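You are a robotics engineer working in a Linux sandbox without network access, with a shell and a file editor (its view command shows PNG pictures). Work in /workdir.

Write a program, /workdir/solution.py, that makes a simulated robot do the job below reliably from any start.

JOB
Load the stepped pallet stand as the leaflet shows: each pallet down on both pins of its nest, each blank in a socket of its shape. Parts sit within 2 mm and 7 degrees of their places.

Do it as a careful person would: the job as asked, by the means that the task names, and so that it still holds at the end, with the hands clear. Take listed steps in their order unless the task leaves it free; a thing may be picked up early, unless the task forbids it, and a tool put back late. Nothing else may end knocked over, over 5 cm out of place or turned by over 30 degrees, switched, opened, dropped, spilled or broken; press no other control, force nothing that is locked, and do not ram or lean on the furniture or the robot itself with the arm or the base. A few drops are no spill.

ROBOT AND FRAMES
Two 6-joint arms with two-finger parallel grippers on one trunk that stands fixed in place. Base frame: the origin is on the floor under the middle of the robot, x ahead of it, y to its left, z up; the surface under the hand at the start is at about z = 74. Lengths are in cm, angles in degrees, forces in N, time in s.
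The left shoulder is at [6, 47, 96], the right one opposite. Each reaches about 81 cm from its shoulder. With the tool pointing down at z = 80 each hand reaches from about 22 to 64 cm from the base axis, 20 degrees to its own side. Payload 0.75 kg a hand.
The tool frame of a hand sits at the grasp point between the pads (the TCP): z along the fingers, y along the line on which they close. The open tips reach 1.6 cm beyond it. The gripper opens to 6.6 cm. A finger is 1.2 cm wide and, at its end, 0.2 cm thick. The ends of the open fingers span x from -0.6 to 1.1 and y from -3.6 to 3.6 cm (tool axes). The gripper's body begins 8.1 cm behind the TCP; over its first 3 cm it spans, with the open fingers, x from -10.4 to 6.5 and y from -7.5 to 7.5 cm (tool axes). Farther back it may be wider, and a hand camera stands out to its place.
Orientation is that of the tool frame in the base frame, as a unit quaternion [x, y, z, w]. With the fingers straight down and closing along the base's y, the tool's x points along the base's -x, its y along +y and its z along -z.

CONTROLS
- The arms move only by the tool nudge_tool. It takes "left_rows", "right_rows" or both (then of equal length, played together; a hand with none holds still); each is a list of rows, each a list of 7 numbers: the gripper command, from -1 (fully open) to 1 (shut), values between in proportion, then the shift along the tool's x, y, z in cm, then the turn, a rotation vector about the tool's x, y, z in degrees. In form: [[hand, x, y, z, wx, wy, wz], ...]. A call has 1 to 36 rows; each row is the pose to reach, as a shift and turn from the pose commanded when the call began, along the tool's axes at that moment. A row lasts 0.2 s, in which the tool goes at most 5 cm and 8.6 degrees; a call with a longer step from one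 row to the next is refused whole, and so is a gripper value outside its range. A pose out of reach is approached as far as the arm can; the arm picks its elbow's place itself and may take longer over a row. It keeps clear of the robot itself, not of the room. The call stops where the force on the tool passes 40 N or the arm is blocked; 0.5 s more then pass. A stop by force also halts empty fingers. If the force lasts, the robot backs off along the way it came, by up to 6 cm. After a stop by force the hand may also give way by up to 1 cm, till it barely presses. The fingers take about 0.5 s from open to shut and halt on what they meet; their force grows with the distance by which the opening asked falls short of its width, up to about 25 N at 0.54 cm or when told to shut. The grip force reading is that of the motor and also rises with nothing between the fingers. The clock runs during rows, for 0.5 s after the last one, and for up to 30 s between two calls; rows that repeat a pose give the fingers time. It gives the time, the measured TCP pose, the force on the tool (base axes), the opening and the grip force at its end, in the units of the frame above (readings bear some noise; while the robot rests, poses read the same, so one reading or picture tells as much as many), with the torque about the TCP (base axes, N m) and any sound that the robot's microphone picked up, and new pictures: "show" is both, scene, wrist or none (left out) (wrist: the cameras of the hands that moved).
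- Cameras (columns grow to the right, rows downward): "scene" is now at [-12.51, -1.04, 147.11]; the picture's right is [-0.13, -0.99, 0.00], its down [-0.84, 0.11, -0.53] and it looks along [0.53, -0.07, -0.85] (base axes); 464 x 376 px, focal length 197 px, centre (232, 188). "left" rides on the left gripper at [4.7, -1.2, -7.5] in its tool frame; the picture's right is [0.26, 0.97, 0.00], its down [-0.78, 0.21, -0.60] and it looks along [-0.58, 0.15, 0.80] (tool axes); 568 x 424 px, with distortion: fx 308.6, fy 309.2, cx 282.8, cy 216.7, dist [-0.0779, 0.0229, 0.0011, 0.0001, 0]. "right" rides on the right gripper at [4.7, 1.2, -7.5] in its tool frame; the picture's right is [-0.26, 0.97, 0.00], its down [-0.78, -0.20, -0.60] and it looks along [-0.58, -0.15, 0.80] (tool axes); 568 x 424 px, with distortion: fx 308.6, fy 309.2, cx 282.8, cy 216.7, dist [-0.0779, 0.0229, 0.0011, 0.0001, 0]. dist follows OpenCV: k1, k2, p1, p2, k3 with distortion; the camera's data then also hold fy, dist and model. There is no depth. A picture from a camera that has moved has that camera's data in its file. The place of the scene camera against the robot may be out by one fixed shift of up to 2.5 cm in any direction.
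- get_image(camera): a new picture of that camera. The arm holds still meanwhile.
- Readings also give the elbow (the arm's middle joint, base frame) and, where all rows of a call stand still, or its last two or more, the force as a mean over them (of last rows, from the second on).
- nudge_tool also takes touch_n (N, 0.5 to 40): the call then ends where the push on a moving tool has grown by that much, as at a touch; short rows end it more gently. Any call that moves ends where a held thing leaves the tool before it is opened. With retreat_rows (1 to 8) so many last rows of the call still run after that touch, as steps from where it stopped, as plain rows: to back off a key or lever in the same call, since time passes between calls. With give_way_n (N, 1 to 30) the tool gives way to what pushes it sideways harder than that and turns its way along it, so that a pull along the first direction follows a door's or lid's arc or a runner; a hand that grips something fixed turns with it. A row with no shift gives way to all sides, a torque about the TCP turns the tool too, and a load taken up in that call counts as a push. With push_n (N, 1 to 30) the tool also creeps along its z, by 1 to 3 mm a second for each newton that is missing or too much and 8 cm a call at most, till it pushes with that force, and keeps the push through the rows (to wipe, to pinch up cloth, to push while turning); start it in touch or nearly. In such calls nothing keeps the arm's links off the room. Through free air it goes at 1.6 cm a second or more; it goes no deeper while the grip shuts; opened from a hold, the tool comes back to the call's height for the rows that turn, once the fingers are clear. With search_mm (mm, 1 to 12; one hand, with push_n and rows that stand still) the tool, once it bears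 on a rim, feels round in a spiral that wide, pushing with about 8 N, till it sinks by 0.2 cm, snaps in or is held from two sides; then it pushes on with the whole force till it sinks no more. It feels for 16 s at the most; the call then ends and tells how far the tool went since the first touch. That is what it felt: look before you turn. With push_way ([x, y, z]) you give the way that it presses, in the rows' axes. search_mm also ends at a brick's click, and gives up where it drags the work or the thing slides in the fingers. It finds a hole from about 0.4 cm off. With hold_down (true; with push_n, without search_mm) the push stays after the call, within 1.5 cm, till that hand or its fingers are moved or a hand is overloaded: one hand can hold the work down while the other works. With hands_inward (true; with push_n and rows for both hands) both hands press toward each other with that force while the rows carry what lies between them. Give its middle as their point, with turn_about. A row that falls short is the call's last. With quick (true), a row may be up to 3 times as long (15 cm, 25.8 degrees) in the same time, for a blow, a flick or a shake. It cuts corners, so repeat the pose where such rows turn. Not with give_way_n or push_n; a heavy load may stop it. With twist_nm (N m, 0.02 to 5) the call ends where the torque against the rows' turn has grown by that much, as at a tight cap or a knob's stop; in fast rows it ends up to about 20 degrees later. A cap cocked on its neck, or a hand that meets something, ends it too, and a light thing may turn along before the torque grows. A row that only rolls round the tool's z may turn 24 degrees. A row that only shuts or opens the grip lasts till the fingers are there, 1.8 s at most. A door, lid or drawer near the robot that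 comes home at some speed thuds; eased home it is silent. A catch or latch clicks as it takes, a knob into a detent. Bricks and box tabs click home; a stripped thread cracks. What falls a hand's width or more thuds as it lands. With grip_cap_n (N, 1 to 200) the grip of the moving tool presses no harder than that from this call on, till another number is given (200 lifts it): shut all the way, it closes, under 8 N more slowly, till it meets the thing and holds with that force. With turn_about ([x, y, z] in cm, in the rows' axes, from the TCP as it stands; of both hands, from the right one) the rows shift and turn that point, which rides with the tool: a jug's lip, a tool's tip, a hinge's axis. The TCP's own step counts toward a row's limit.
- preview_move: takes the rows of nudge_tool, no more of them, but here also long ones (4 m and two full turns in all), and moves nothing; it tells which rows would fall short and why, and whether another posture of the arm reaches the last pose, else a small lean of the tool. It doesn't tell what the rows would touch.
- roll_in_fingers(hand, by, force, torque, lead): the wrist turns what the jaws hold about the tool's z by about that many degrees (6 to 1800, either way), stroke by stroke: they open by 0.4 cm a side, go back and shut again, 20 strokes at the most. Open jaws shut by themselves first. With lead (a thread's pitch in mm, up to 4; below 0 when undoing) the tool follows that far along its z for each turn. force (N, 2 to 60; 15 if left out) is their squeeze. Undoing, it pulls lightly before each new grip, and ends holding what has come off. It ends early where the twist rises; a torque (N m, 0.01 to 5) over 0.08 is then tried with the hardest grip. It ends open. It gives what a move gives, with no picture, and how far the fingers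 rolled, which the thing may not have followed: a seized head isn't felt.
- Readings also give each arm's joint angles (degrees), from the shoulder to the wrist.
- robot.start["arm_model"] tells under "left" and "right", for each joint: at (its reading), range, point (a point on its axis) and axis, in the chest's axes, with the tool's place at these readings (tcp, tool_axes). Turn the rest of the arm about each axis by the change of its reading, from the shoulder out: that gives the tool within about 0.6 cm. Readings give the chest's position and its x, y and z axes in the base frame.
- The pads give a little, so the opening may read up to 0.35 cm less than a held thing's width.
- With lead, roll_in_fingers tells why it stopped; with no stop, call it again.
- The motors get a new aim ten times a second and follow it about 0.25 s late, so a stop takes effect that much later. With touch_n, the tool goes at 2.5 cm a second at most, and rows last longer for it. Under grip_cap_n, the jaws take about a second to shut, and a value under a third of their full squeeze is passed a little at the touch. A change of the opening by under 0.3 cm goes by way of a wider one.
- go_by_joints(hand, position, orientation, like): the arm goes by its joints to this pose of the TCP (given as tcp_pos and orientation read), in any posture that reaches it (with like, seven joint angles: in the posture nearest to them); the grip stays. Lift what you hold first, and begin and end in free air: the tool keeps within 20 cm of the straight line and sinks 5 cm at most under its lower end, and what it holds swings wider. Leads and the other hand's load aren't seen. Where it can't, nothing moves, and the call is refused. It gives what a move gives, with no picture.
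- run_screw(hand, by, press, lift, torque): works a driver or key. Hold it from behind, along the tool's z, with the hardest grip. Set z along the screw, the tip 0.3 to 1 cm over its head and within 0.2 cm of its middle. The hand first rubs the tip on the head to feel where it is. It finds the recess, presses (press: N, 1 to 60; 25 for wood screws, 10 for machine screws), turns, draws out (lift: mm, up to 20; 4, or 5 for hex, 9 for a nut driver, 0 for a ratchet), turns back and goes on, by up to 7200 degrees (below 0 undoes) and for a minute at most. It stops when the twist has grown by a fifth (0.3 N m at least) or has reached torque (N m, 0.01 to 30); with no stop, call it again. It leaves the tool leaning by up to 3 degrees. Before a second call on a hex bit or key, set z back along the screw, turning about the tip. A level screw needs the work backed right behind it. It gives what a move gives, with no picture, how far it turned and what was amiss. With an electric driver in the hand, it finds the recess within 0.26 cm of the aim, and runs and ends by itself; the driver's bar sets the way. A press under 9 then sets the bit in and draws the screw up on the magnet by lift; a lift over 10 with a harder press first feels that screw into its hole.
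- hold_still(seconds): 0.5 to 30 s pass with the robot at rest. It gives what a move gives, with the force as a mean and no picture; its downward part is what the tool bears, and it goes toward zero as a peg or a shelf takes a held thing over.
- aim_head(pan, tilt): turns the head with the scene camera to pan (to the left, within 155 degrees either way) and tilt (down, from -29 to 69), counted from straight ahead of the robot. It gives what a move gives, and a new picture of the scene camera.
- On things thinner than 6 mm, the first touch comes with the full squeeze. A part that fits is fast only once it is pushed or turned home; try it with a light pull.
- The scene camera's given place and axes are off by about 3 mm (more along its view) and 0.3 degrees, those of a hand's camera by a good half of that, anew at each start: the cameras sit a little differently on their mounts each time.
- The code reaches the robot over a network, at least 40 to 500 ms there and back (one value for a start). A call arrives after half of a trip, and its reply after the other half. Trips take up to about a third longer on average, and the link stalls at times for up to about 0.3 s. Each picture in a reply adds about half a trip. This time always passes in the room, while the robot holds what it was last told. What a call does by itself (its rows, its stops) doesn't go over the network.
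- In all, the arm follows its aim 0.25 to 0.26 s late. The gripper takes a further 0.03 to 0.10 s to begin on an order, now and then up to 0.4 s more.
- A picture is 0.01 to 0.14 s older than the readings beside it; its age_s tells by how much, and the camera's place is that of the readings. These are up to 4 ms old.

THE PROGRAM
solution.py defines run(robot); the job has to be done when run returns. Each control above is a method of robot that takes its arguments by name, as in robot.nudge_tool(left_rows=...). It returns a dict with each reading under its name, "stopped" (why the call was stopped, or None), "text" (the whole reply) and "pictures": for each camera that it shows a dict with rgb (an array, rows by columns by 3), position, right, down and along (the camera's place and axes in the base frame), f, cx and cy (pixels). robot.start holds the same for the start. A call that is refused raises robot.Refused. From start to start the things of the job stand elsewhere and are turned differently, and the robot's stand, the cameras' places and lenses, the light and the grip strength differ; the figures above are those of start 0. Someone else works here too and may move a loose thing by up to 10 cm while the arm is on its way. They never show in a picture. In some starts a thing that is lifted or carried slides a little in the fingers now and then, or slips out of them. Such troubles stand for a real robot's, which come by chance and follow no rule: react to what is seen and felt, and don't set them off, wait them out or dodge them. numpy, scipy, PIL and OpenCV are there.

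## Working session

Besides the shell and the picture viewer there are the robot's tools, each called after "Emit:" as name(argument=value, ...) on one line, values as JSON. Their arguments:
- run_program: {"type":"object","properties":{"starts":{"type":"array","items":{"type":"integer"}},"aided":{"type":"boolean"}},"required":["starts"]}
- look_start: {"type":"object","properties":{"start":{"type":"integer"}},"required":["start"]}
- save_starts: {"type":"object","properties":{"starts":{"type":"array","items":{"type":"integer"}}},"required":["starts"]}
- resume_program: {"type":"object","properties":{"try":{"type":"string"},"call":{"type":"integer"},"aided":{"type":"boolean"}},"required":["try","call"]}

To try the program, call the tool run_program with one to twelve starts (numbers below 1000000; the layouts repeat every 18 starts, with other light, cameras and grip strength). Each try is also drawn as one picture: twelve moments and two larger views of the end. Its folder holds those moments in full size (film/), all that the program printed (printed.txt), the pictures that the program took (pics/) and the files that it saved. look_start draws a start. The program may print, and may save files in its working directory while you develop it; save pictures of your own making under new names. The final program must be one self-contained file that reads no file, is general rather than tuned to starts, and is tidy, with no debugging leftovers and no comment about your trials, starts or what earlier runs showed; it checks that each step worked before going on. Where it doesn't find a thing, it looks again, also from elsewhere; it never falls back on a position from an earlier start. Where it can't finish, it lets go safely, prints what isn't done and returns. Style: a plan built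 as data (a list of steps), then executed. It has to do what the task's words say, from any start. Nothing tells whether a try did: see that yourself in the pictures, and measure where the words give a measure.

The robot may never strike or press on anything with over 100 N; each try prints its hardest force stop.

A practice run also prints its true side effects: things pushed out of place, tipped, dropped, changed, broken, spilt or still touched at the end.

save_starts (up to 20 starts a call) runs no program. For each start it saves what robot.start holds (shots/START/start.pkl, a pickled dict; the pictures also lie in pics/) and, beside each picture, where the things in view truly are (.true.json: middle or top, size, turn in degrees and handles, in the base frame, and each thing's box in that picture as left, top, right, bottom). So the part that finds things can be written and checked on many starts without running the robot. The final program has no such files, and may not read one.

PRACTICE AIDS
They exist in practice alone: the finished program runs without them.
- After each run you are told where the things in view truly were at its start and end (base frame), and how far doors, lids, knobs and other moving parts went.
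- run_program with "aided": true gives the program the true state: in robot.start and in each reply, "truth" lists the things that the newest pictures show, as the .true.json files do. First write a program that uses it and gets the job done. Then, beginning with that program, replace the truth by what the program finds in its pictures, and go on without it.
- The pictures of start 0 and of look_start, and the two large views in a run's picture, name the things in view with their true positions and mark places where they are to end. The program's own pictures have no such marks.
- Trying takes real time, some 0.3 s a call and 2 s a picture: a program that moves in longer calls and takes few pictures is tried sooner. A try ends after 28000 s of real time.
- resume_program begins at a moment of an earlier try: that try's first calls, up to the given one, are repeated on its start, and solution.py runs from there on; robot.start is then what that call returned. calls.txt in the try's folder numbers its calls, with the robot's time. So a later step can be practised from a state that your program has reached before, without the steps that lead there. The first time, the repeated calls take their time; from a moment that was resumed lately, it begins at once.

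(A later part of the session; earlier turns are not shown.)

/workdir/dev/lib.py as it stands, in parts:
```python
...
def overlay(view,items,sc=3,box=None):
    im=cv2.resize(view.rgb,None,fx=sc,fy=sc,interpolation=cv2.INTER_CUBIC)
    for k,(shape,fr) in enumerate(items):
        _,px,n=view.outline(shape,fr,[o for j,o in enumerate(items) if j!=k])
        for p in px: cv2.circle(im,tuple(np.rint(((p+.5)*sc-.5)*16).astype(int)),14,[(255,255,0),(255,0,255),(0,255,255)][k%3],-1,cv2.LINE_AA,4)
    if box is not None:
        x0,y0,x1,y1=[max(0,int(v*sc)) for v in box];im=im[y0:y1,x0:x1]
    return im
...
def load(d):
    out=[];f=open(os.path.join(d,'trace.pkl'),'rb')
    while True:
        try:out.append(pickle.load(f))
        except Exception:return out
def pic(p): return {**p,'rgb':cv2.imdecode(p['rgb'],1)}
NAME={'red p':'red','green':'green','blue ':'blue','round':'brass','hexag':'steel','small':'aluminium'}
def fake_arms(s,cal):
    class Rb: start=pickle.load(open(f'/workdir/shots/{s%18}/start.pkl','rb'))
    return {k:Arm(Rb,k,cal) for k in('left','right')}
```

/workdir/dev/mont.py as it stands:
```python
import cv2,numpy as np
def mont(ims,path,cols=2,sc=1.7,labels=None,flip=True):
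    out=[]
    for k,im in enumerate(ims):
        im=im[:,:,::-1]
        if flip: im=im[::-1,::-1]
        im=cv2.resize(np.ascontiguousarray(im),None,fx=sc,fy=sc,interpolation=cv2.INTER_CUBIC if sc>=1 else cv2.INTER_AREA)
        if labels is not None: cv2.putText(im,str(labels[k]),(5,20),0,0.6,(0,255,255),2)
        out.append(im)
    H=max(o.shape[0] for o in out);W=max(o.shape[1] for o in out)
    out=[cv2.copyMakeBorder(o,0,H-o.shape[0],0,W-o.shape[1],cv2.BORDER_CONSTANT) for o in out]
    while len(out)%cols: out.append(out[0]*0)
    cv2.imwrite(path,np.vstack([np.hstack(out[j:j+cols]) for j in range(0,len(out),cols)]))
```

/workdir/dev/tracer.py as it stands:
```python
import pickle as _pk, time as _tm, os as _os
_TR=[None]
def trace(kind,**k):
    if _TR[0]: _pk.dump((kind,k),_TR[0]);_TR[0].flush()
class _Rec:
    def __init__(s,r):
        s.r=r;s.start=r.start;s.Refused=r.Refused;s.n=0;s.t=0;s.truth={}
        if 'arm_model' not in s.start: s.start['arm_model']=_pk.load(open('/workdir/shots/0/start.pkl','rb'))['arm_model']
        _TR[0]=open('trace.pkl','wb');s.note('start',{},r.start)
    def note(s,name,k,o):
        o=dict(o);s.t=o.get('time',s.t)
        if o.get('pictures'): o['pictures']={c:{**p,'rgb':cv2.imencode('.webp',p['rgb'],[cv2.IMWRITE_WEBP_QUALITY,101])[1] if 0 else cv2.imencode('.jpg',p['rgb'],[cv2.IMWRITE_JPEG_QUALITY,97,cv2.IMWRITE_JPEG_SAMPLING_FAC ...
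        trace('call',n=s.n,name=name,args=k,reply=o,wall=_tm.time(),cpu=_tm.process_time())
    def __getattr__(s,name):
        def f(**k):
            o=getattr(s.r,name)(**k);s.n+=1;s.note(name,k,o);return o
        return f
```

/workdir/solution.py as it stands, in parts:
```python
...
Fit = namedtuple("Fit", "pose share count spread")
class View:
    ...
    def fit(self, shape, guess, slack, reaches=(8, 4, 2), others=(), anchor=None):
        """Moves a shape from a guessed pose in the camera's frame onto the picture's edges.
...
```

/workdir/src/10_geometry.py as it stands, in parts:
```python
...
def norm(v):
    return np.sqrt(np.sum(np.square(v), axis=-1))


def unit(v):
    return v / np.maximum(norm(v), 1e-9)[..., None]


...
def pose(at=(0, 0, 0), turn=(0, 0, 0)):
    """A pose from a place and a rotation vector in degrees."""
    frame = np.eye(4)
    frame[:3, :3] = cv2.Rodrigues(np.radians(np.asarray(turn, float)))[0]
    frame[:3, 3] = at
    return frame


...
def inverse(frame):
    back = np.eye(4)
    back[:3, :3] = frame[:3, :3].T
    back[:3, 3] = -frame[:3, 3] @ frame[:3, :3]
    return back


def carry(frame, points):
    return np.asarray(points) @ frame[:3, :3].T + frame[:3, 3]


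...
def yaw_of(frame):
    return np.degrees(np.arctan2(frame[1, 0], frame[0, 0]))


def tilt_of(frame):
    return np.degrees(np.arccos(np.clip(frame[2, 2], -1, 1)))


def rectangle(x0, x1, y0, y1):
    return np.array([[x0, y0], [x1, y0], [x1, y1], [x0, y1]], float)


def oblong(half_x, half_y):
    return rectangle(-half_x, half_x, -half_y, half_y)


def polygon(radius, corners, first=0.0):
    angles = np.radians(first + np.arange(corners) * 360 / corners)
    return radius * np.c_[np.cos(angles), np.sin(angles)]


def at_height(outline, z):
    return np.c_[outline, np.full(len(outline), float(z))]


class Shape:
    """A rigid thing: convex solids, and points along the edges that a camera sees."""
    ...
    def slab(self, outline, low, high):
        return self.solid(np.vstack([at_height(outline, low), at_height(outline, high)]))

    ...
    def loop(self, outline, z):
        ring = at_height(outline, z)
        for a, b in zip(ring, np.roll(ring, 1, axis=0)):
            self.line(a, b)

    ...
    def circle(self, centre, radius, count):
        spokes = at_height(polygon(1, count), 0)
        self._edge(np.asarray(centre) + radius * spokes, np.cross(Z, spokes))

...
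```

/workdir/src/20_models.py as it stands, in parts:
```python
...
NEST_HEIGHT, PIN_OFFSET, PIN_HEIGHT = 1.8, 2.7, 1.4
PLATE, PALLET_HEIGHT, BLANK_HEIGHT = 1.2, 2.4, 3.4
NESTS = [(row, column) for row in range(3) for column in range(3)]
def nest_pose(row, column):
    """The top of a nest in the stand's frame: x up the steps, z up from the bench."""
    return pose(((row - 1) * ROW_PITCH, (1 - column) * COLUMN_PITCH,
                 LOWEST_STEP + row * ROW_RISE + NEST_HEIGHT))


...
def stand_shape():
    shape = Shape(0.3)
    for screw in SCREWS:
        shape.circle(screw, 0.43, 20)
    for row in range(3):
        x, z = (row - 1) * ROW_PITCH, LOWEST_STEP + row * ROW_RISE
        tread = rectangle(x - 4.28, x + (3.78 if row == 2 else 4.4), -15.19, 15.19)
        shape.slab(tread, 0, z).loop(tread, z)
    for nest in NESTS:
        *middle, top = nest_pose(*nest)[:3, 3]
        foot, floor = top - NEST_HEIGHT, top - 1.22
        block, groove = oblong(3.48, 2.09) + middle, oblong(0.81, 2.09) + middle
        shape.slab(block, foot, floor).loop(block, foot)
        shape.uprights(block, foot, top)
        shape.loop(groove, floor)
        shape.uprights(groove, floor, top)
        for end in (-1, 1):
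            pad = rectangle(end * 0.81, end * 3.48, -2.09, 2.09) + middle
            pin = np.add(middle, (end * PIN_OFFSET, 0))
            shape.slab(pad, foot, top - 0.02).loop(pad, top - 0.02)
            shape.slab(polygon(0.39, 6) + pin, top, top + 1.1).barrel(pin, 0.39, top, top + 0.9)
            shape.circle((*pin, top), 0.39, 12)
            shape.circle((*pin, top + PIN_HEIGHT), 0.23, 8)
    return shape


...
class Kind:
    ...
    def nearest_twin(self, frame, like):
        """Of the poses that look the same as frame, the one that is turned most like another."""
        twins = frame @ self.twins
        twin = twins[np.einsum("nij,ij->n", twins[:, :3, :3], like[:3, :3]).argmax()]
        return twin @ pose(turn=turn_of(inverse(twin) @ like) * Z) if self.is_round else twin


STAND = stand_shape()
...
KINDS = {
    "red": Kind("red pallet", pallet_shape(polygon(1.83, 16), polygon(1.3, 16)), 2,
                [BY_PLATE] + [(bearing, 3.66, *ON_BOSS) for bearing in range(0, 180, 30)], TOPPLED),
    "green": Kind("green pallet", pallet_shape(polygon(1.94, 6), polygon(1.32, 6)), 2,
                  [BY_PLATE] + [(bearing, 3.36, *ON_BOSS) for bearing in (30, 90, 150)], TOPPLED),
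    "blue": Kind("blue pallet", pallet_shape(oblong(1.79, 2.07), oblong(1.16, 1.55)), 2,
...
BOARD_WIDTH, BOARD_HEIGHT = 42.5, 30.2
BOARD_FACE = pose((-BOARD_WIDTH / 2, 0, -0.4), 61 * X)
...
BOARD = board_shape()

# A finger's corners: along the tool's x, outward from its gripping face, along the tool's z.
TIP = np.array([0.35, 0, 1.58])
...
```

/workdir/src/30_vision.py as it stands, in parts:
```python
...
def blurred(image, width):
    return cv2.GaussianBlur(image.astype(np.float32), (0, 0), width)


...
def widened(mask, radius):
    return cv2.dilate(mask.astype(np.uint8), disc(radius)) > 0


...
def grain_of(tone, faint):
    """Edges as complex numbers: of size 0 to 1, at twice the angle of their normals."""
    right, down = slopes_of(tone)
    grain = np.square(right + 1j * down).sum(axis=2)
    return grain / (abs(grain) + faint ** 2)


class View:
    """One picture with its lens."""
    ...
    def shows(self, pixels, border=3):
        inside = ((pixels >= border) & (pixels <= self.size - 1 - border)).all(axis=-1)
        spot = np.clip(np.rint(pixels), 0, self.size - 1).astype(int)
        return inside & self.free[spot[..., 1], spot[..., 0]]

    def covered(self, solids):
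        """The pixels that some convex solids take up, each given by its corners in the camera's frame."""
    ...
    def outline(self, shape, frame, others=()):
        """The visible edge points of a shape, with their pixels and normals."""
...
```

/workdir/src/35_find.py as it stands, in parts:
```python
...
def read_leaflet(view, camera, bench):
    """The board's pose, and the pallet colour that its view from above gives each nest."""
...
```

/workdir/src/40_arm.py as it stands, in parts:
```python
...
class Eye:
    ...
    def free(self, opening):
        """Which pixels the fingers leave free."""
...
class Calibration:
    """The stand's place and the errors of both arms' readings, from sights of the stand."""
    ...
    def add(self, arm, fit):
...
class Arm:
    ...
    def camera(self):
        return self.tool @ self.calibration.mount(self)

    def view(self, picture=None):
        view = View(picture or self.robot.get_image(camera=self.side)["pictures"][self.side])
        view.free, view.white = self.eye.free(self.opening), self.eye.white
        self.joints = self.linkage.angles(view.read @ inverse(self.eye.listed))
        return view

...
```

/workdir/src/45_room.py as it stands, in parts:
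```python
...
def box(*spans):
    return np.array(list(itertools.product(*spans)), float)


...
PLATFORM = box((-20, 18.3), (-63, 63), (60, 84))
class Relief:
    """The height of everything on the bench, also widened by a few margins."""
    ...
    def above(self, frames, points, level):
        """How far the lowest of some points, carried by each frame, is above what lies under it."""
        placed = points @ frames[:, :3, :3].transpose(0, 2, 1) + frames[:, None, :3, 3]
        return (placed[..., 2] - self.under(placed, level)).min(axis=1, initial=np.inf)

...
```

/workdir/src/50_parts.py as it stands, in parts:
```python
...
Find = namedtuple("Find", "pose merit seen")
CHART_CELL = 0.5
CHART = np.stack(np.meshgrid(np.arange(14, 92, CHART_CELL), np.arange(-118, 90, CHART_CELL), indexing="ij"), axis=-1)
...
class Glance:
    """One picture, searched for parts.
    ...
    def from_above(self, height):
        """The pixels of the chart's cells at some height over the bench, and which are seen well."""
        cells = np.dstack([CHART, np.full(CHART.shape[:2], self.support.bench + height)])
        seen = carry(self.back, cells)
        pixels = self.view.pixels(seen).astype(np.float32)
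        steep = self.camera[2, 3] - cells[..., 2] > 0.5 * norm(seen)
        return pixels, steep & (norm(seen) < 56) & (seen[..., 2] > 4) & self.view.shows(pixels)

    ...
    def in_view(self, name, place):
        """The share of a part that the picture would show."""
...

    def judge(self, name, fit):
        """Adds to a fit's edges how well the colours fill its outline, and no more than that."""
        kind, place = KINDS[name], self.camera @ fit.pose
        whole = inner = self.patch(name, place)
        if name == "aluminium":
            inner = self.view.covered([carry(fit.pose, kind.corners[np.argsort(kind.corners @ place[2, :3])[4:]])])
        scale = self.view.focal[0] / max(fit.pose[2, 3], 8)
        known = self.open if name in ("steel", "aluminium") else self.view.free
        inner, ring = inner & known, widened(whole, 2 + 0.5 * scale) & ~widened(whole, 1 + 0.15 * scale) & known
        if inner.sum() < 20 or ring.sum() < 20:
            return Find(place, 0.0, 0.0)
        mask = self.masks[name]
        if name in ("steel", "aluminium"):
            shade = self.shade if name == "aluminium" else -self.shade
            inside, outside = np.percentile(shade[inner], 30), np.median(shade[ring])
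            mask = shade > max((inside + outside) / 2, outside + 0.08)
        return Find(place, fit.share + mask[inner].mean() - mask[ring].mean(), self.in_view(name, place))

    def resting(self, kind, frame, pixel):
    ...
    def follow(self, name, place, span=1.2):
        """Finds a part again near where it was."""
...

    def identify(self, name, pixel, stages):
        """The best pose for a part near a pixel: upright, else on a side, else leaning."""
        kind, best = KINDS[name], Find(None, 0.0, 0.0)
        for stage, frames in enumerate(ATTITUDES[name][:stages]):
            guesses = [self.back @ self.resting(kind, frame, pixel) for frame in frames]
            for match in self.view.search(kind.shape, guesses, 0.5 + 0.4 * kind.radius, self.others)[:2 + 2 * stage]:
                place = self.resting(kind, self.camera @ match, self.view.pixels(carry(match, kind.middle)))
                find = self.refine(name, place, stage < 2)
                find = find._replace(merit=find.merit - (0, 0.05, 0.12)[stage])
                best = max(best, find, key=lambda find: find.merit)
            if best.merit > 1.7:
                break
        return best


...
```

View /workdir/pics/m.png

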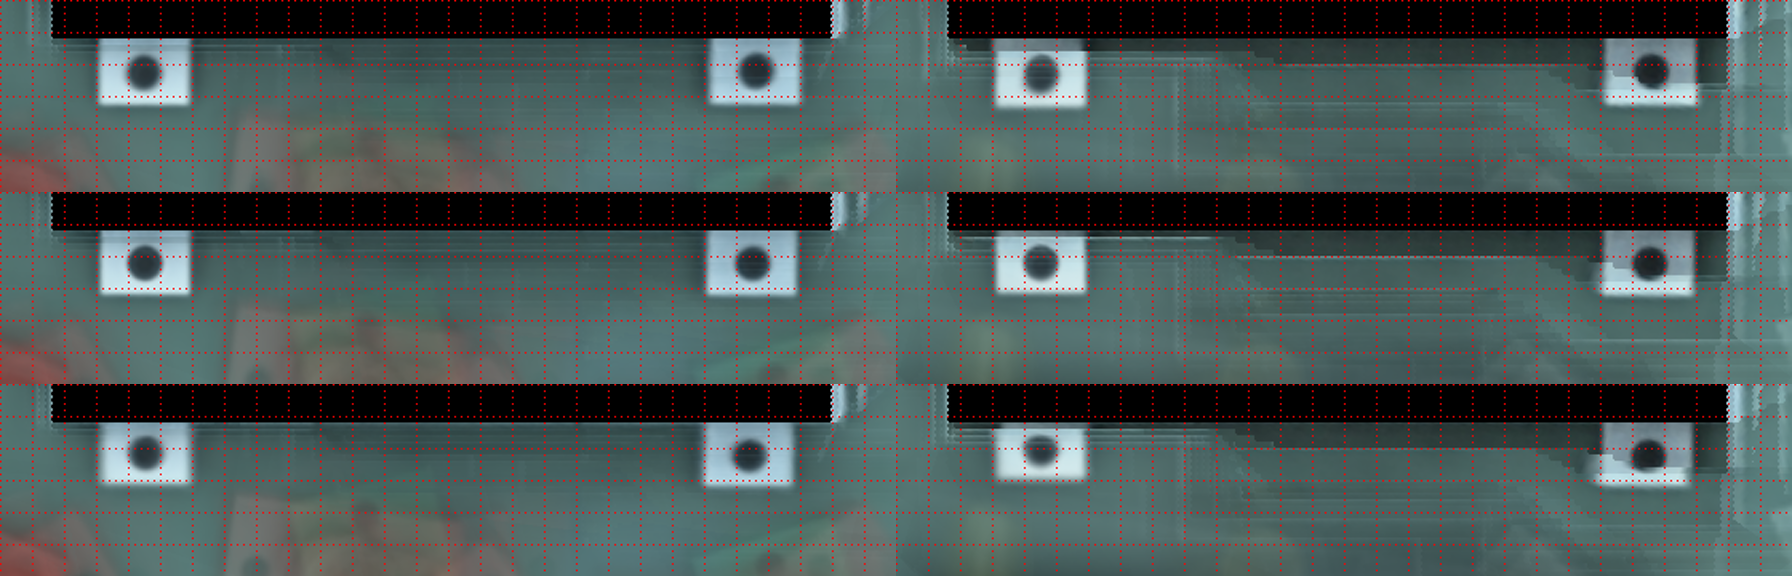

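```bash
cd /workdir; python3 - <<'E'
s=open('src/20_models.py').read()
s=s.replace('''    for nest in NESTS:
        *middle, top''','''    for x, y in itertools.product((-9.5, 9.5), (-15.8, 15.8)):
        lug = oblong(1.4, 1.4) + (x, y)
        shape.slab(lug, 0, 0.6).loop(lug, 0.6)
    for nest in NESTS:
        *middle, top''')
s=s.replace('''    for end in (-1, 1):
        shape.circle((end * PIN_OFFSET, 0, plate), 0.425, 24)''','''    for end, z in itertools.product((-1, 1), (0.02, plate)):
        shape.circle((end * PIN_OFFSET, 0, z), 0.425, 24)''')
s=s.replace('''# A finger's corners''','''TRAY_HALF, TRAY_RIM, TRAY_FLOOR = np.array([12.5, 11.5]), 1.6, 0.4


def tray_shape():
    shape, outer, inner = Shape(0.5), oblong(*TRAY_HALF), oblong(*TRAY_HALF - 0.5)
    for k in range(4):
        shape.slab(np.array([outer[k - 1], outer[k], inner[k], inner[k - 1]]), 0, TRAY_RIM)
    shape.loop(oblong(*TRAY_HALF - 0.2), TRAY_RIM)
    return shape


TRAY = tray_shape()

# A finger's corners''')
open('src/20_models.py','w').write(s)

s=open('src/50_parts.py').read()
s=s.replace('''        return Find(place, fit.share + mask[inner].mean() - mask[ring].mean(), self.in_view(name, place))
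''','''        around = np.argwhere(ring) - np.argwhere(whole).mean(axis=0)
        spill = max(mask[ring][around @ way > 0].sum() for way in polygon(1, 8)) / ring.sum() * 2
        merit = fit.share + mask[inner].mean() - spill - self.stray(kind, fit.pose, inner, scale)
        return Find(place, merit, self.in_view(name, place))

    def stray(self, kind, frame, inner, scale):
        """How much of the edges inside a part's outline its model does not account for."""
        columns, rows = np.rint(self.view.outline(kind.shape, frame)[1]).astype(int).T
        drawn = np.zeros(inner.shape, bool)
        drawn[rows, columns] = True
        strength = sum(np.square(slope[inner]).sum(axis=1) for slope in self.view.slopes)
        strength = np.square(strength / (strength + 25))
        return strength[~widened(drawn, 1.5 + 0.13 * scale)[inner]].sum() / (strength.sum() + 1)
''')
s=s.replace('''            if best.merit > 1.7:
''','''            if best.merit > 1.7 or best.merit < 0.55 and name in GREYS:
''').replace('name in ("steel", "aluminium")','name in GREYS').replace('''CHART_CELL = 0.5''','''GREYS = ("steel", "aluminium")
CHART_CELL = 0.5''')
open('src/50_parts.py','w').write(s)
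E
cat > src/55_world.py <<'E'
# ------------------------------------------------------------------ what is where

class Part:
    """A pallet or a blank.  nest is set once it is seated; proof grows with each good sight of it."""

    def __init__(self, name, place):
        self.name, self.kind, self.pose = name, KINDS[name], place
        self.nest, self.proof, self.clarity, self.mishaps = None, 0.0, 0.0, 0

    @property
    def middle(self):
        return carry(self.pose, self.kind.middle)


class World:
    """All that the pictures have shown of the bench."""

    CREDIBLE = 1.1

    def __init__(self, calibration):
        self.calibration = calibration
        self.parts, self.board, self.tray = [], None, None
        self.grain = np.zeros(CHART.shape[:2], complex)
        self.looks = np.zeros(CHART.shape[:2])
        self.bare = np.zeros(CHART.shape[:2], bool)

    @property
    def stand(self):
        return self.calibration.stand

    @property
    def bench(self):
        return self.stand[2, 3]

    def loose(self, name=None):
        return [part for part in self.parts if part.nest is None and name in (None, part.name)]

    def seat(self, kind, nest):
        """Where a part belongs, in the stand's frame."""
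        return nest_pose(*nest) @ pose((PLATE + BLANK_HEIGHT / 2) * kind.is_blank * Z)

    def place_of(self, part):
        return part.pose if part.nest is None else self.stand @ self.seat(part.kind, part.nest)

    def fixed(self):
        """The stand and what is seated on it."""
        return [(STAND, self.stand)] + [(part.kind.shape, self.place_of(part)) for part in self.parts if part.nest]

    def floors(self):
        solids = [carry(self.stand, corners) for corners in STAND.corners if np.ptp(corners[:, 0]) > 1]
        if self.tray is not None:
            solids.append(carry(self.tray, at_height(oblong(*TRAY_HALF), TRAY_FLOOR)))
        return solids

    def relief(self, without=()):
        things = [(STAND, self.stand), (TRAY, self.tray)]
        things += [(part.kind.shape, self.place_of(part)) for part in self.parts if part not in without]
        solids = [carry(place, corners) for shape, place in things if place is not None for corners in shape.corners]
        if self.board is None:
            solids += [carry(self.stand, box((19 + z / 2, 55), (-35, 35), (z,))) for z in range(2, 30, 2)]
        else:
            solids += [carry(self.board @ BOARD_FACE, box((0, BOARD_WIDTH), (y, y + 1), (0,))) for y in range(31)]
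        return Relief(self.bench, [PLATFORM] + self.floors() + solids)

    def glance(self, view, camera):
        hidden = [PLATFORM] + ([] if self.board is None else [carry(self.board, BOARD.corners[0])])
        view.free = view.free & ~widened(view.covered(carry(inverse(camera), corners) for corners in hidden), 3)
        return Glance(view, camera, self.fixed(), Relief(self.bench, self.floors()))

    def update(self, glance, wanted=KINDS):
        """Checks the known parts against a picture and adds those of the wanted kinds that are new."""
        taken = np.zeros(glance.open.shape, bool)
        for part in self.parts:
            if part.nest:
                taken |= glance.patch(part.name, self.place_of(part))
        missed = []
        for part in sorted(self.loose(), key=lambda part: -part.proof):
            seen = glance.in_view(part.name, part.pose)
            if seen < 0.3 or glance.clarity(part.middle) < 0.7:
                continue
            find = glance.follow(part.name, part.pose)
            patch = glance.patch(part.name, find.pose)
            if find.merit > (1.45 if seen > 0.8 else 0.9) and taken[patch].sum() < 0.5 * patch.sum():
                self.confirm(part, find, glance)
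                taken |= patch
            elif seen > 0.8:
                missed.append((part, find))
        seeds = [(part.name, glance.view.pixels(carry(glance.back, part.middle)), find) for part, find in missed]
        seeds += [(name, pixel, Find(None, 0.0, 0.0)) for name, pixel in glance.seeds() if name in wanted]
        near, finds = widened(taken, 5), []
        for name, pixel, find in seeds:
            if not near[tuple(np.clip(pixel, 0, glance.view.size - 1).astype(int)[::-1])]:
                finds.append((name, max(find, glance.identify(name, pixel), key=lambda find: find.merit)))
        missed = [part for part, _ in missed]
        for name, find in sorted(finds, key=lambda entry: -entry[1].merit):
            if find.merit < self.CREDIBLE or find.seen < 0.7:
                continue
            patch = glance.patch(name, find.pose)
            if taken[patch].sum() < 0.3 * patch.sum():
                taken |= patch
                part = self.adopt(name, find.pose)
                self.confirm(part, find, glance)
                missed = [other for other in missed if other is not part]
        for part in missed:
            if not taken[glance.patch(part.name, part.pose)].any():
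                part.proof, part.clarity = min(part.proof, 0.5) - 0.2, 0.0
        self.parts = [part for part in self.parts if part.proof > 0]
        self.chart(glance)

    def adopt(self, name, place):
        """The known part that lies about there, or else a new one."""
        new = Part(name, place)
        for part in self.loose(name):
            if norm(part.middle - new.middle) < part.kind.radius:
                return part
        self.parts.append(new)
        return new

    def confirm(self, part, find, glance):
        clarity = glance.clarity(part.middle) * find.seen ** 2 * (find.merit - 0.8)
        if clarity > 0.8 * part.clarity:
            part.pose, part.clarity = part.kind.nearest_twin(find.pose, part.pose), clarity
        part.proof += max(find.merit - self.CREDIBLE, 0.01) * find.seen ** 2

    def chart(self, glance):
        """Notes where the bench shows edges at the height of the tray's rim, and where it is bare."""
        pixels, seen = glance.from_above(TRAY_RIM)
        seen &= cv2.remap(glance.open.astype(np.uint8), pixels, None, cv2.INTER_NEAREST) > 0
        seen = ~widened(~seen, 1)
        grain = grain_of(cv2.remap(blurred(glance.view.tone, 1.2), pixels, None, cv2.INTER_LINEAR), 9)
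        self.grain += seen * grain
        self.looks += seen
        shade = cv2.remap(glance.shade.astype(np.float32), pixels, None, cv2.INTER_LINEAR)
        self.bare |= seen & (abs(grain) < 0.3) & (abs(shade) < 0.2)

    def find_tray(self):
        grain = (self.grain / np.maximum(self.looks, 1)).astype(np.complex64)
        half, matches = int(norm(TRAY_HALF) / CHART_CELL) + 2, []
        for yaw in np.arange(-90, 90, 1.5):
            turned = pose(turn=yaw * Z)
            cells = np.rint(carry(turned, TRAY.points)[:, :2] / CHART_CELL).astype(int) + half
            ways = carry(turned, TRAY.ways)
            rim = np.zeros((2 * half + 1,) * 2, np.complex64)
            rim[tuple(cells.T)] = np.square(ways[:, 0] - 1j * ways[:, 1]) / len(cells)
            score = sum(cv2.filter2D(np.ascontiguousarray(half_of(grain)), -1, np.ascontiguousarray(half_of(rim)),
                                     borderType=cv2.BORDER_CONSTANT) for half_of in (np.real, np.imag))
            cell = np.unravel_index(score.argmax(), score.shape)
            matches.append((score[cell], pose((*CHART[cell], self.bench)) @ turned))
        score, tray = max(matches, key=lambda match: match[0])
        self.tray_score = score  # DEV
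        self.tray = tray if score > 0.3 else None
E
python3 - <<'E'
s=open('/workdir/src/50_parts.py').read()
s=s.replace('''    def judge(self''','''    def clarity(self, point):
        """How well the picture shows a place: 1 from half a metre straight above."""
        link = self.camera[:3, 3] - point
        return 50 / norm(link) * np.sqrt(max(unit(link)[2], 0))

    def judge(self''')
s=s.replace("def identify(self, name, pixel, stages):","def identify(self, name, pixel):").replace("ATTITUDES[name][:stages]","ATTITUDES[name]")
s=s.replace('''            if best.merit > 1.7 or best.merit < 0.55 and name in GREYS:
''','''            hopeless = best.merit < (0.55, 0.9, 0)[stage] * (name in GREYS) or stage and best.seen < 0.85
            if best.merit > 1.65 or hopeless:
''')
open('/workdir/src/50_parts.py','w').write(s)
E
cat > dev/det.py <<'E'
from lib import *
import time
cv2.setNumThreads(1)
DB=pickle.load(open('dev/db.pkl','rb'));res={}
for s in eval(sys.argv[1]):
    d=DB[s];cal=Calibration(74.);arms=fake_arms(s,cal);W=World(cal);t=time.time()
    for l in d['looks']:
        if l['fit']: a=arms[l['side']];a.joints=l['joints'];cal.add(a,Fit(*l['fit']))
    for l in d['looks']:
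        if l['tag']=='leaflet' and W.board is None: a=arms[l['side']];v=a.view(pic(l['pic']));r=read_leaflet(v,a.camera,cal.stand[2,3]);W.board=r and r[0]
    for i,l in enumerate(d['looks']):
        if l['tag'] in('start','cal','find'): continue
        a=arms[l['side']];v=a.view(pic(l['pic']));W.update(W.glance(v,a.camera))
    W.find_tray();o=f"{s} t={time.time()-t:.0f} tray {W.tray_score:.2f} {W.tray is not None and ((W.tray[:2,3]-cal.values[:2]).round(1),round(yaw_of(W.tray)))}"
    for n in KINDS:
        o+=' |'+n[:2]
        for p in sorted(W.loose(n),key=lambda p:-p.proof):
            tr=[x for x in d['truth'] if NAME.get(x['name'][:5])==n];e=min(norm(p.middle-x['centre']) for x in tr);tl=tilt_of(p.pose)
            if p.kind.is_blank: tl=min(tl,180-tl)
            o+=' %.1f%s%s'%(p.proof,'' if e<2.3 else '?','/%d'%tl if tl>5 else '')
    print(o);res[s]=dict(values=cal.values,parts=[(p.name,p.pose,p.proof) for p in W.parts],tray=W.tray,board=W.board,bare=W.bare,grain=W.grain/np.maximum(W.looks,1))
pickle.dump(res,open(sys.argv[2],'wb'))
E
export OMP_NUM_THREADS=1 OPENBLAS_NUM_THREADS=1; time (python3 dev/det.py "range(9)" /tmp/a.pkl & python3 dev/det.py "range(9,18)" /tmp/b.pkl; wait)
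```

```text
0 t=20 tray 0.72 (array([ -0.1, -32.3]), 0) |re 2.2 1.4 |gr 2.8 2.2 1.7 |bl 2.8 1.5 1.2 |br 1.7 1.6 0.5 |st 1.0 0.8 |al 1.6 1.5 1.2? 0.2?
1 t=17 tray 0.69 (array([ -0.2, -32.2]), 0) |re 1.8 1.5 0.4 |gr 1.4 1.3 |bl 2.0 1.6 1.0 |br 1.7 0.7 0.6/6 |st 1.1 0.8 0.6/12 |al 1.6 1.1 1.0?/20 0.2?/57
2 t=44 tray 0.52 (array([34.3, 46.3]), -84) |re 2.7 2.4 0.7 |gr 2.0 1.4 0.7 |bl 2.1 1.7 0.6 |br 0.8 0.6 0.3/19 |st 1.7 1.5 |al 2.0? 1.4 0.9 0.0?/89
3 t=23 tray 0.58 (array([ -0.9, -32.5]), 0) |re 2.8 1.8 1.7 |gr 2.3 1.8 1.1 |bl 2.4? 1.9 1.4 |br 1.5/19 0.9 0.7?/16 |st 1.0 |al 1.5 0.6/6 0.3?/34
4 t=31 tray 0.55 (array([ -0.3, -32.6]), 0) |re 2.0 0.9 |gr 1.7 1.6 0.9 |bl 2.1 2.1 0.9 |br 1.4 0.9 0.6/7 |st 1.3 0.8 |al 1.3 1.0? 0.9 0.1?/62
5 t=17 tray 0.60 (array([ -3.6, -29.7]), -7) |re 2.0 1.8 1.2 |gr 2.1 1.8 1.6 |bl 1.4 1.3 1.2 |br 2.3 1.7 1.7 |st 1.6 0.7 |al 1.6 1.3 1.1?/12
6 t=19 tray 0.77 (array([ -3.3, -31.6]), -2) |re 2.5 1.7 0.4 |gr 1.8 1.2 1.0 |bl 2.4 2.3 0.3 |br 1.7 1.4 1.4 |st 0.9 0.5 |al 2.2 1.3? 0.5
7 t=17 tray 0.65 (array([ -0.4, -36.8]), 2) |re 2.3 2.1 0.8 |gr 2.6 2.4 2.2 |bl 3.0 2.2 |br 1.8 1.2 1.1 |st 1.3 1.2 0.3 |al 1.1?/28 1.0/27 0.8/24 0.1?/13
8 t=31 tray 0.57 (array([ -4.7, -35.1]), -16) |re 2.5 0.8 0.5 |gr 2.5 1.6 1.0 |bl 1.2 1.1 0.5 |br 1.6 1.5 0.8/17 |st 0.1 |al 1.5 1.4 0.8 0.0?/30
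9 t=20 tray 0.47 (array([35.8, 42.9]), -82) |re 3.2 1.1 0.9 |gr 1.7 1.2 0.8 |bl 2.1 1.5 1.2 |br 1.7 1.2 1.1 |st 0.6 0.2 |al 1.2? 1.2/30 0.5
10 t=32 tray 0.44 (array([ -4.8, -30.2]), 2) |re 2.5 1.2 |gr 1.6 1.5 1.3 |bl 2.0 1.7 1.2 |br 1.4 1.0 0.9 |st 0.9 0.3 |al 1.3/6 0.9 0.9
11 t=30 tray 0.64 (array([ -1.4, -32.4]), 0) |re 1.9 1.6 1.2 |gr 1.7 1.5 1.5 |bl 2.0 1.5 0.9 |br 2.0 1.3 0.7/10 |st 0.3 0.1 |al 1.6 0.9/9 0.9?
12 t=36 tray 0.61 (array([ -1. , -31.2]), -82) |re 1.6 1.5 1.1 |gr 3.1 3.0 1.2 |bl 1.7? 1.5 |br 1.0 0.7 0.7 |st 1.3 1.0 0.8 |al 2.0/7 0.9? 0.6
13 t=19 tray 0.69 (array([ -1.7, -32.6]), 0) |re 3.2 1.3 |gr 2.3 2.3 0.6 |bl 2.6 1.8 0.3 |br 1.4 0.9 0.6/14 |st 1.2 0.5 |al 2.1 1.7? 1.2
14 t=22 tray 0.58 (array([ -0.6, -32.3]), 0) |re 3.7 2.4 2.0 |gr 1.8 1.7 0.6 |bl 3.0 2.9 1.2 |br 1.6 1.2 0.3/53 |st 1.8 1.2 0.0/33 |al 1.5 1.1 1.1 0.0?
15 t=18 tray 0.54 (array([ -6.3, -31.6]), 3) |re 2.5 1.6 1.2 |gr 2.8 2.4 1.9 |bl 2.1 1.6? 1.3 |br 2.3 2.2 2.0 |st 1.2 1.1 0.2 |al 3.1 2.6? 1.7 0.1?
16 t=28 tray 0.57 (array([ -2.2, -32.7]), -2) |re 2.5 1.9 1.8 |gr 1.7 1.2 1.0 |bl 2.3 2.2 0.5 |br 1.6 1.1 1.0 |st 0.7 0.3 |al 0.9 0.9 0.8?/32
17 t=30 tray 0.62 (array([ -1.5, -32.3]), 0) |re 1.8 1.7 1.0 |gr 1.7 1.1 1.0 |bl 1.6 1.4 1.0? |br 2.3 1.6 1.4 |st 0.9 0.8 0.5 0.1? |al 1.3 1.2? 1.1 0.1?
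real	3m56.124s
user	7m31.491s
sys	0m1.126s
```

```bash
cd /workdir; python3 - <<'E'
s=open('src/50_parts.py').read()
s=s.replace("        return Find(place, merit, self.in_view","        self.terms = getattr(self, 'terms', []) + [(merit, fit.share, mask[inner].mean(), spill, fit.share + mask[inner].mean() - spill - merit)]  # DEV\n        return Find(place, merit, self.in_view")
s=s.replace("(0, 0.05, 0.12)[stage]","(0, 0.08, 0.3)[stage]").replace("if best.merit > 1.65 or hopeless:","if best.merit > (1.65, 1.35, 0)[stage] or hopeless:")
open('src/50_parts.py','w').write(s)
E
cat > dev/t.py <<'E'
from lib import *
DB=pickle.load(open('dev/db.pkl','rb'));R={**pickle.load(open('/tmp/a.pkl','rb')),**pickle.load(open('/tmp/b.pkl','rb'))}
ims=[]
for s,d in DB.items():
    r=R[s];cal=Calibration(74.);cal.values=r['values'];arms=fake_arms(s,cal);W=World(cal);W.board=r['board']
    for x in d['truth']:
        n=NAME.get(x['name'][:5])
        if not n or any(m==n and norm(p[:2,3]-x['centre'][:2])<3 for m,p,_ in r['parts']): continue
        print(s,n,x['centre'],end=': ')
        for i,l in enumerate(d['looks']):
            if l['tag'] in('start','cal','find'): continue
            a=arms[l['side']];v=a.view(pic(l['pic']));p=carry(inverse(a.camera),x['centre']);px=v.pixels(p)
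            if p[2]<5 or norm(p)>58 or not v.shows(px,8): continue
            g=W.glance(v,a.camera);sd=any(m==n and norm(q-px)<25 for m,q in g.seeds());f=g.identify(n,px)
            if f.pose is None: print(i,'none',end='; ');continue
            print(i,int(sd),np.array(max(getattr(g,'terms',[(0,)]))),round(f.seen,2),end='; ')
            v.rgb=np.where(v.free[...,None],v.rgb,v.rgb//2+np.uint8([60,0,0]));rr=4.5*310/p[2];im=overlay(v,[(KINDS[n].shape,g.back@f.pose)],3,(px[0]-rr,px[1]-rr,px[0]+rr,px[1]+rr));im=cv2.resize(im,(160,160),interpolation=cv2.INTER_AREA)
            cv2.putText(im,'%d.%d %.2f'%(s,i,f.merit),(2,12),0,.42,(255,60,255),1);ims.append(im)
        print()
mont(ims,'pics/m.png',12,1,flip=False)
E
python3 dev/t.py
```

```text
0 red [26.7, -13.5, 75.2]: 6 1 [1.73 0.83 0.98 0.   0.08] 0.46; 9 0 [1.68 0.84 0.85 0.   0.01] 0.14; 11 0 [1.74 0.83 0.98 0.   0.06] 0.57; 16 1 [1.75 0.83 0.97 0.   0.05] 0.37; 
0 steel [25.0, -48.6, 75.7]: 5 none; 
1 green [23.6, -16.1, 75.2]: 5 1 [1.67 0.81 0.99 0.   0.13] 0.65; 9 0 [1.84 0.87 0.98 0.   0.02] 0.16; 15 1 [1.56 0.76 0.91 0.   0.11] 0.27; 
2 steel [20.9, -30.8, 75.7]: 8 none; 
3 steel [36.3, -48.3, 75.7]: 5 1 [0.35 0.61 0.36 0.53 0.1 ] 1.0; 12 1 [0.57 0.55 0.48 0.4  0.06] 1.0; 
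3 steel [22.3, -47.6, 75.7]: 7 none; 12 1 [0.97 0.55 0.99 0.5  0.07] 0.68; 
4 red [22.2, -11.7, 75.2]: 6 none; 9 1 [1.62 0.7  1.   0.   0.08] 0.43; 15 none; 16 1 [1.78 0.91 0.98 0.   0.1 ] 0.14; 
4 steel [32.9, -49.2, 75.7]: 5 1 [0.22 0.3  0.38 0.32 0.14] 1.0; 8 1 [0.18 0.41 0.38 0.43 0.18] 0.64; 
5 steel [47.6, -56.2, 76.1]: 5 1 [1.03 0.8  0.95 0.7  0.03] 1.0; 7 1 [0.82 0.58 1.   0.73 0.03] 1.0; 9 1 [1.11 0.64 0.95 0.44 0.04] 1.0; 10 1 [1.03 0.7  0.95 0.58 0.04] 1.0; 
6 steel [43.1, -46.6, 75.1]: 5 none; 8 none; 
7 blue [22.4, 7.5, 75.2]: 9 1 [1.69 0.79 0.99 0.   0.08] 0.54; 17 0 [1.68 0.79 0.97 0.   0.08] 0.18; 
8 steel [33.1, -68.7, 76.1]: 5 1 [1.09 0.64 1.   0.34 0.21] 1.0; 10 1 [1.71 0.76 0.96 0.01 0.01] 0.65; 
8 steel [47.2, -86.1, 75.7]: 5 1 [0.96 0.64 0.93 0.49 0.12] 1.0; 8 1 [1.02 0.69 0.95 0.54 0.09] 1.0; 11 1 [0.85 0.71 0.99 0.77 0.08] 1.0; 
9 steel [52.8, -14.1, 75.7]: 8 1 [0.98 0.41 0.96 0.31 0.08] 1.0; 
10 red [21.8, -9.8, 75.2]: 6 none; 9 1 [1.71 0.77 1.   0.   0.06] 0.46; 15 1 [1.78 0.84 0.99 0.   0.05] 0.43; 
10 steel [49.1, -50.1, 75.1]: 4 none; 5 1 [0.31 0.27 0.8  0.63 0.12] 1.0; 7 1 [0.26 0.31 0.75 0.51 0.29] 1.0; 8 none; 
11 steel [54.4, -47.6, 75.7]: 4 none; 5 0 [0.64 0.47 0.31 0.01 0.13] 1.0; 7 1 [0.41 0.4  0.66 0.59 0.06] 0.99; 10 0 [0.05 0.42 0.59 0.79 0.17] 0.65; 
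12 blue [21.9, -2.3, 75.2]: 6 none; 16 none; 17 1 [1.53 0.61 0.99 0.   0.08] 0.58; 18 0 [0.18 0.23 0.   0.   0.05] 0.04; 
13 red [25.1, -9.9, 75.2]: 6 0 [1.64 0.81 0.98 0.   0.15] 0.27; 10 0 [1.69 0.86 0.99 0.   0.15] 0.31; 15 0 [1.77 0.83 0.96 0.   0.03] 0.2; 
13 steel [31.7, -84.2, 75.7]: 5 1 [1.13 0.78 0.94 0.55 0.03] 1.0; 7 1 [1.06 0.79 0.89 0.59 0.04] 1.0; 11 1 [0.93 0.24 0.94 0.1  0.15] 1.0; 
16 steel [53.7, -40.6, 75.7]: 5 1 [1.   0.77 0.98 0.71 0.04] 1.0; 6 1 [1.35 0.68 0.93 0.17 0.1 ] 1.0; 12 0 [0.45 0.8  0.32 0.56 0.12] 1.0; 
```

View /workdir/pics/m.png

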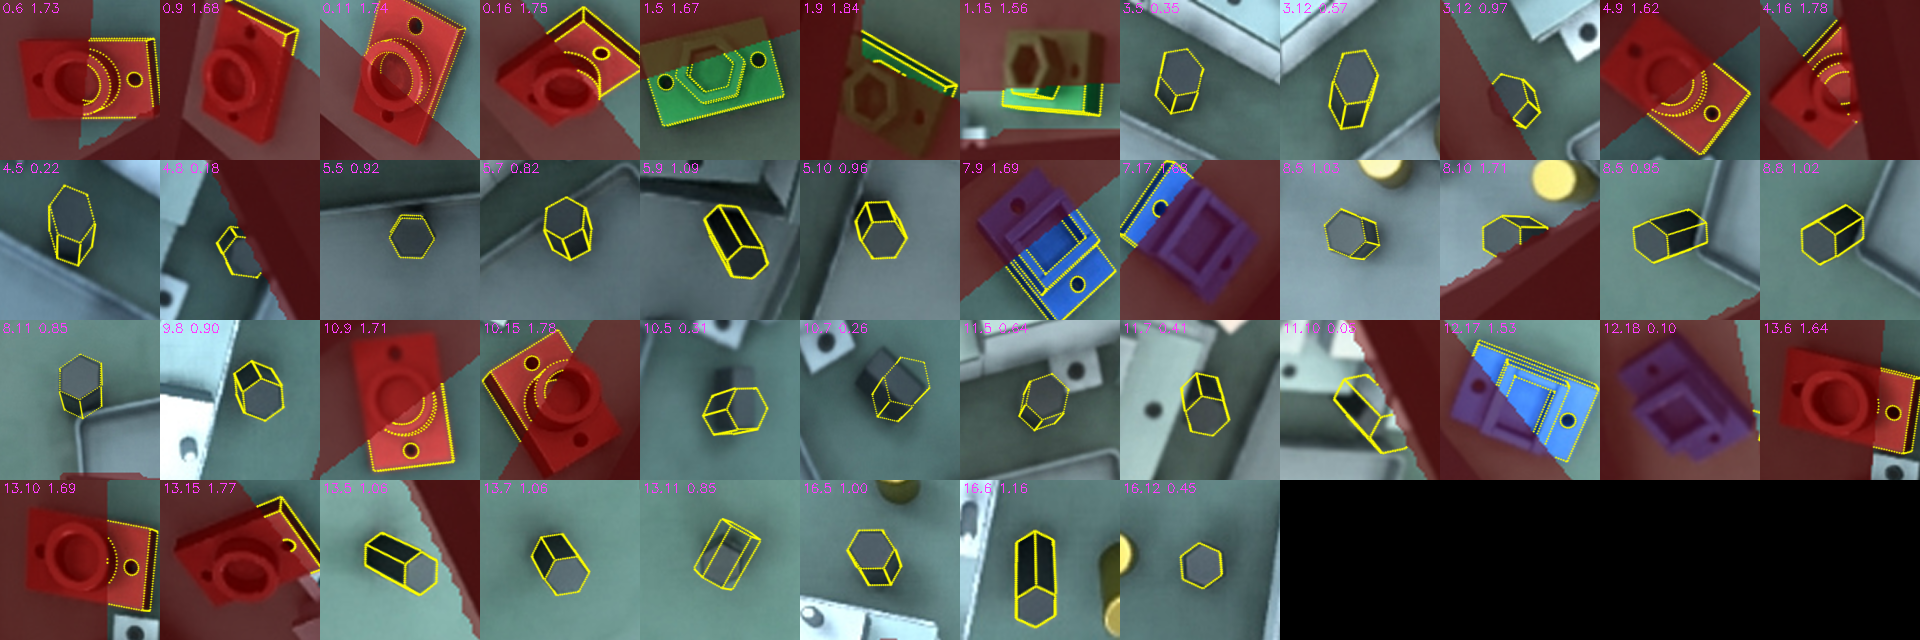

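```bash
cd /workdir; cat > dev/t2.py <<'E'
from lib import *
DB=pickle.load(open('dev/db.pkl','rb'));R={**pickle.load(open('/tmp/a.pkl','rb')),**pickle.load(open('/tmp/b.pkl','rb'))}
for s in range(0,18,2):
    v=View(pickle.load(open(f'shots/{s}/start.pkl','rb'))['pictures']['right']);sl=v.slopes[0];lum=sl.mean(2);ch=sl-lum[...,None]
    print(s,np.percentile(abs(lum),30)/.385*1.73,np.percentile(norm(ch),30)/.845)
ims=[]
for s,i in((3,6),(3,8),(0,5),(2,8),(12,6),(4,9)):
    cal=Calibration(74.);cal.values=R[s]['values'];arms=fake_arms(s,cal);l=DB[s]['looks'][i];a=arms[l['side']];v=a.view(pic(l['pic']));sh=Shape(1).slab(oblong(1,1),0,1)
    sh.loop(rectangle(-20,18.3,-63,63),84);ims.append(overlay(v,[(sh,inverse(a.camera))],1))
for s in(2,9,10):
    g=abs(R[s]['grain']);ims.append(cv2.resize((np.dstack([g,g*.7+.3*R[s]['bare'],g])*255).astype(np.uint8),None,fx=1.35,fy=1.35))
mont(ims,'pics/m.png',3,1)
E
python3 dev/t2.py
```

```text
0 0.8594178 0.17658243
2 0.9497156 0.19775546
4 1.0234765 0.19897766
6 0.9551822 0.18083574
8 0.80132854 0.17288058
10 0.8775281 0.1781404
12 0.89881766 0.17616637
14 0.8170599 0.18362725
16 0.85802776 0.17729445
```

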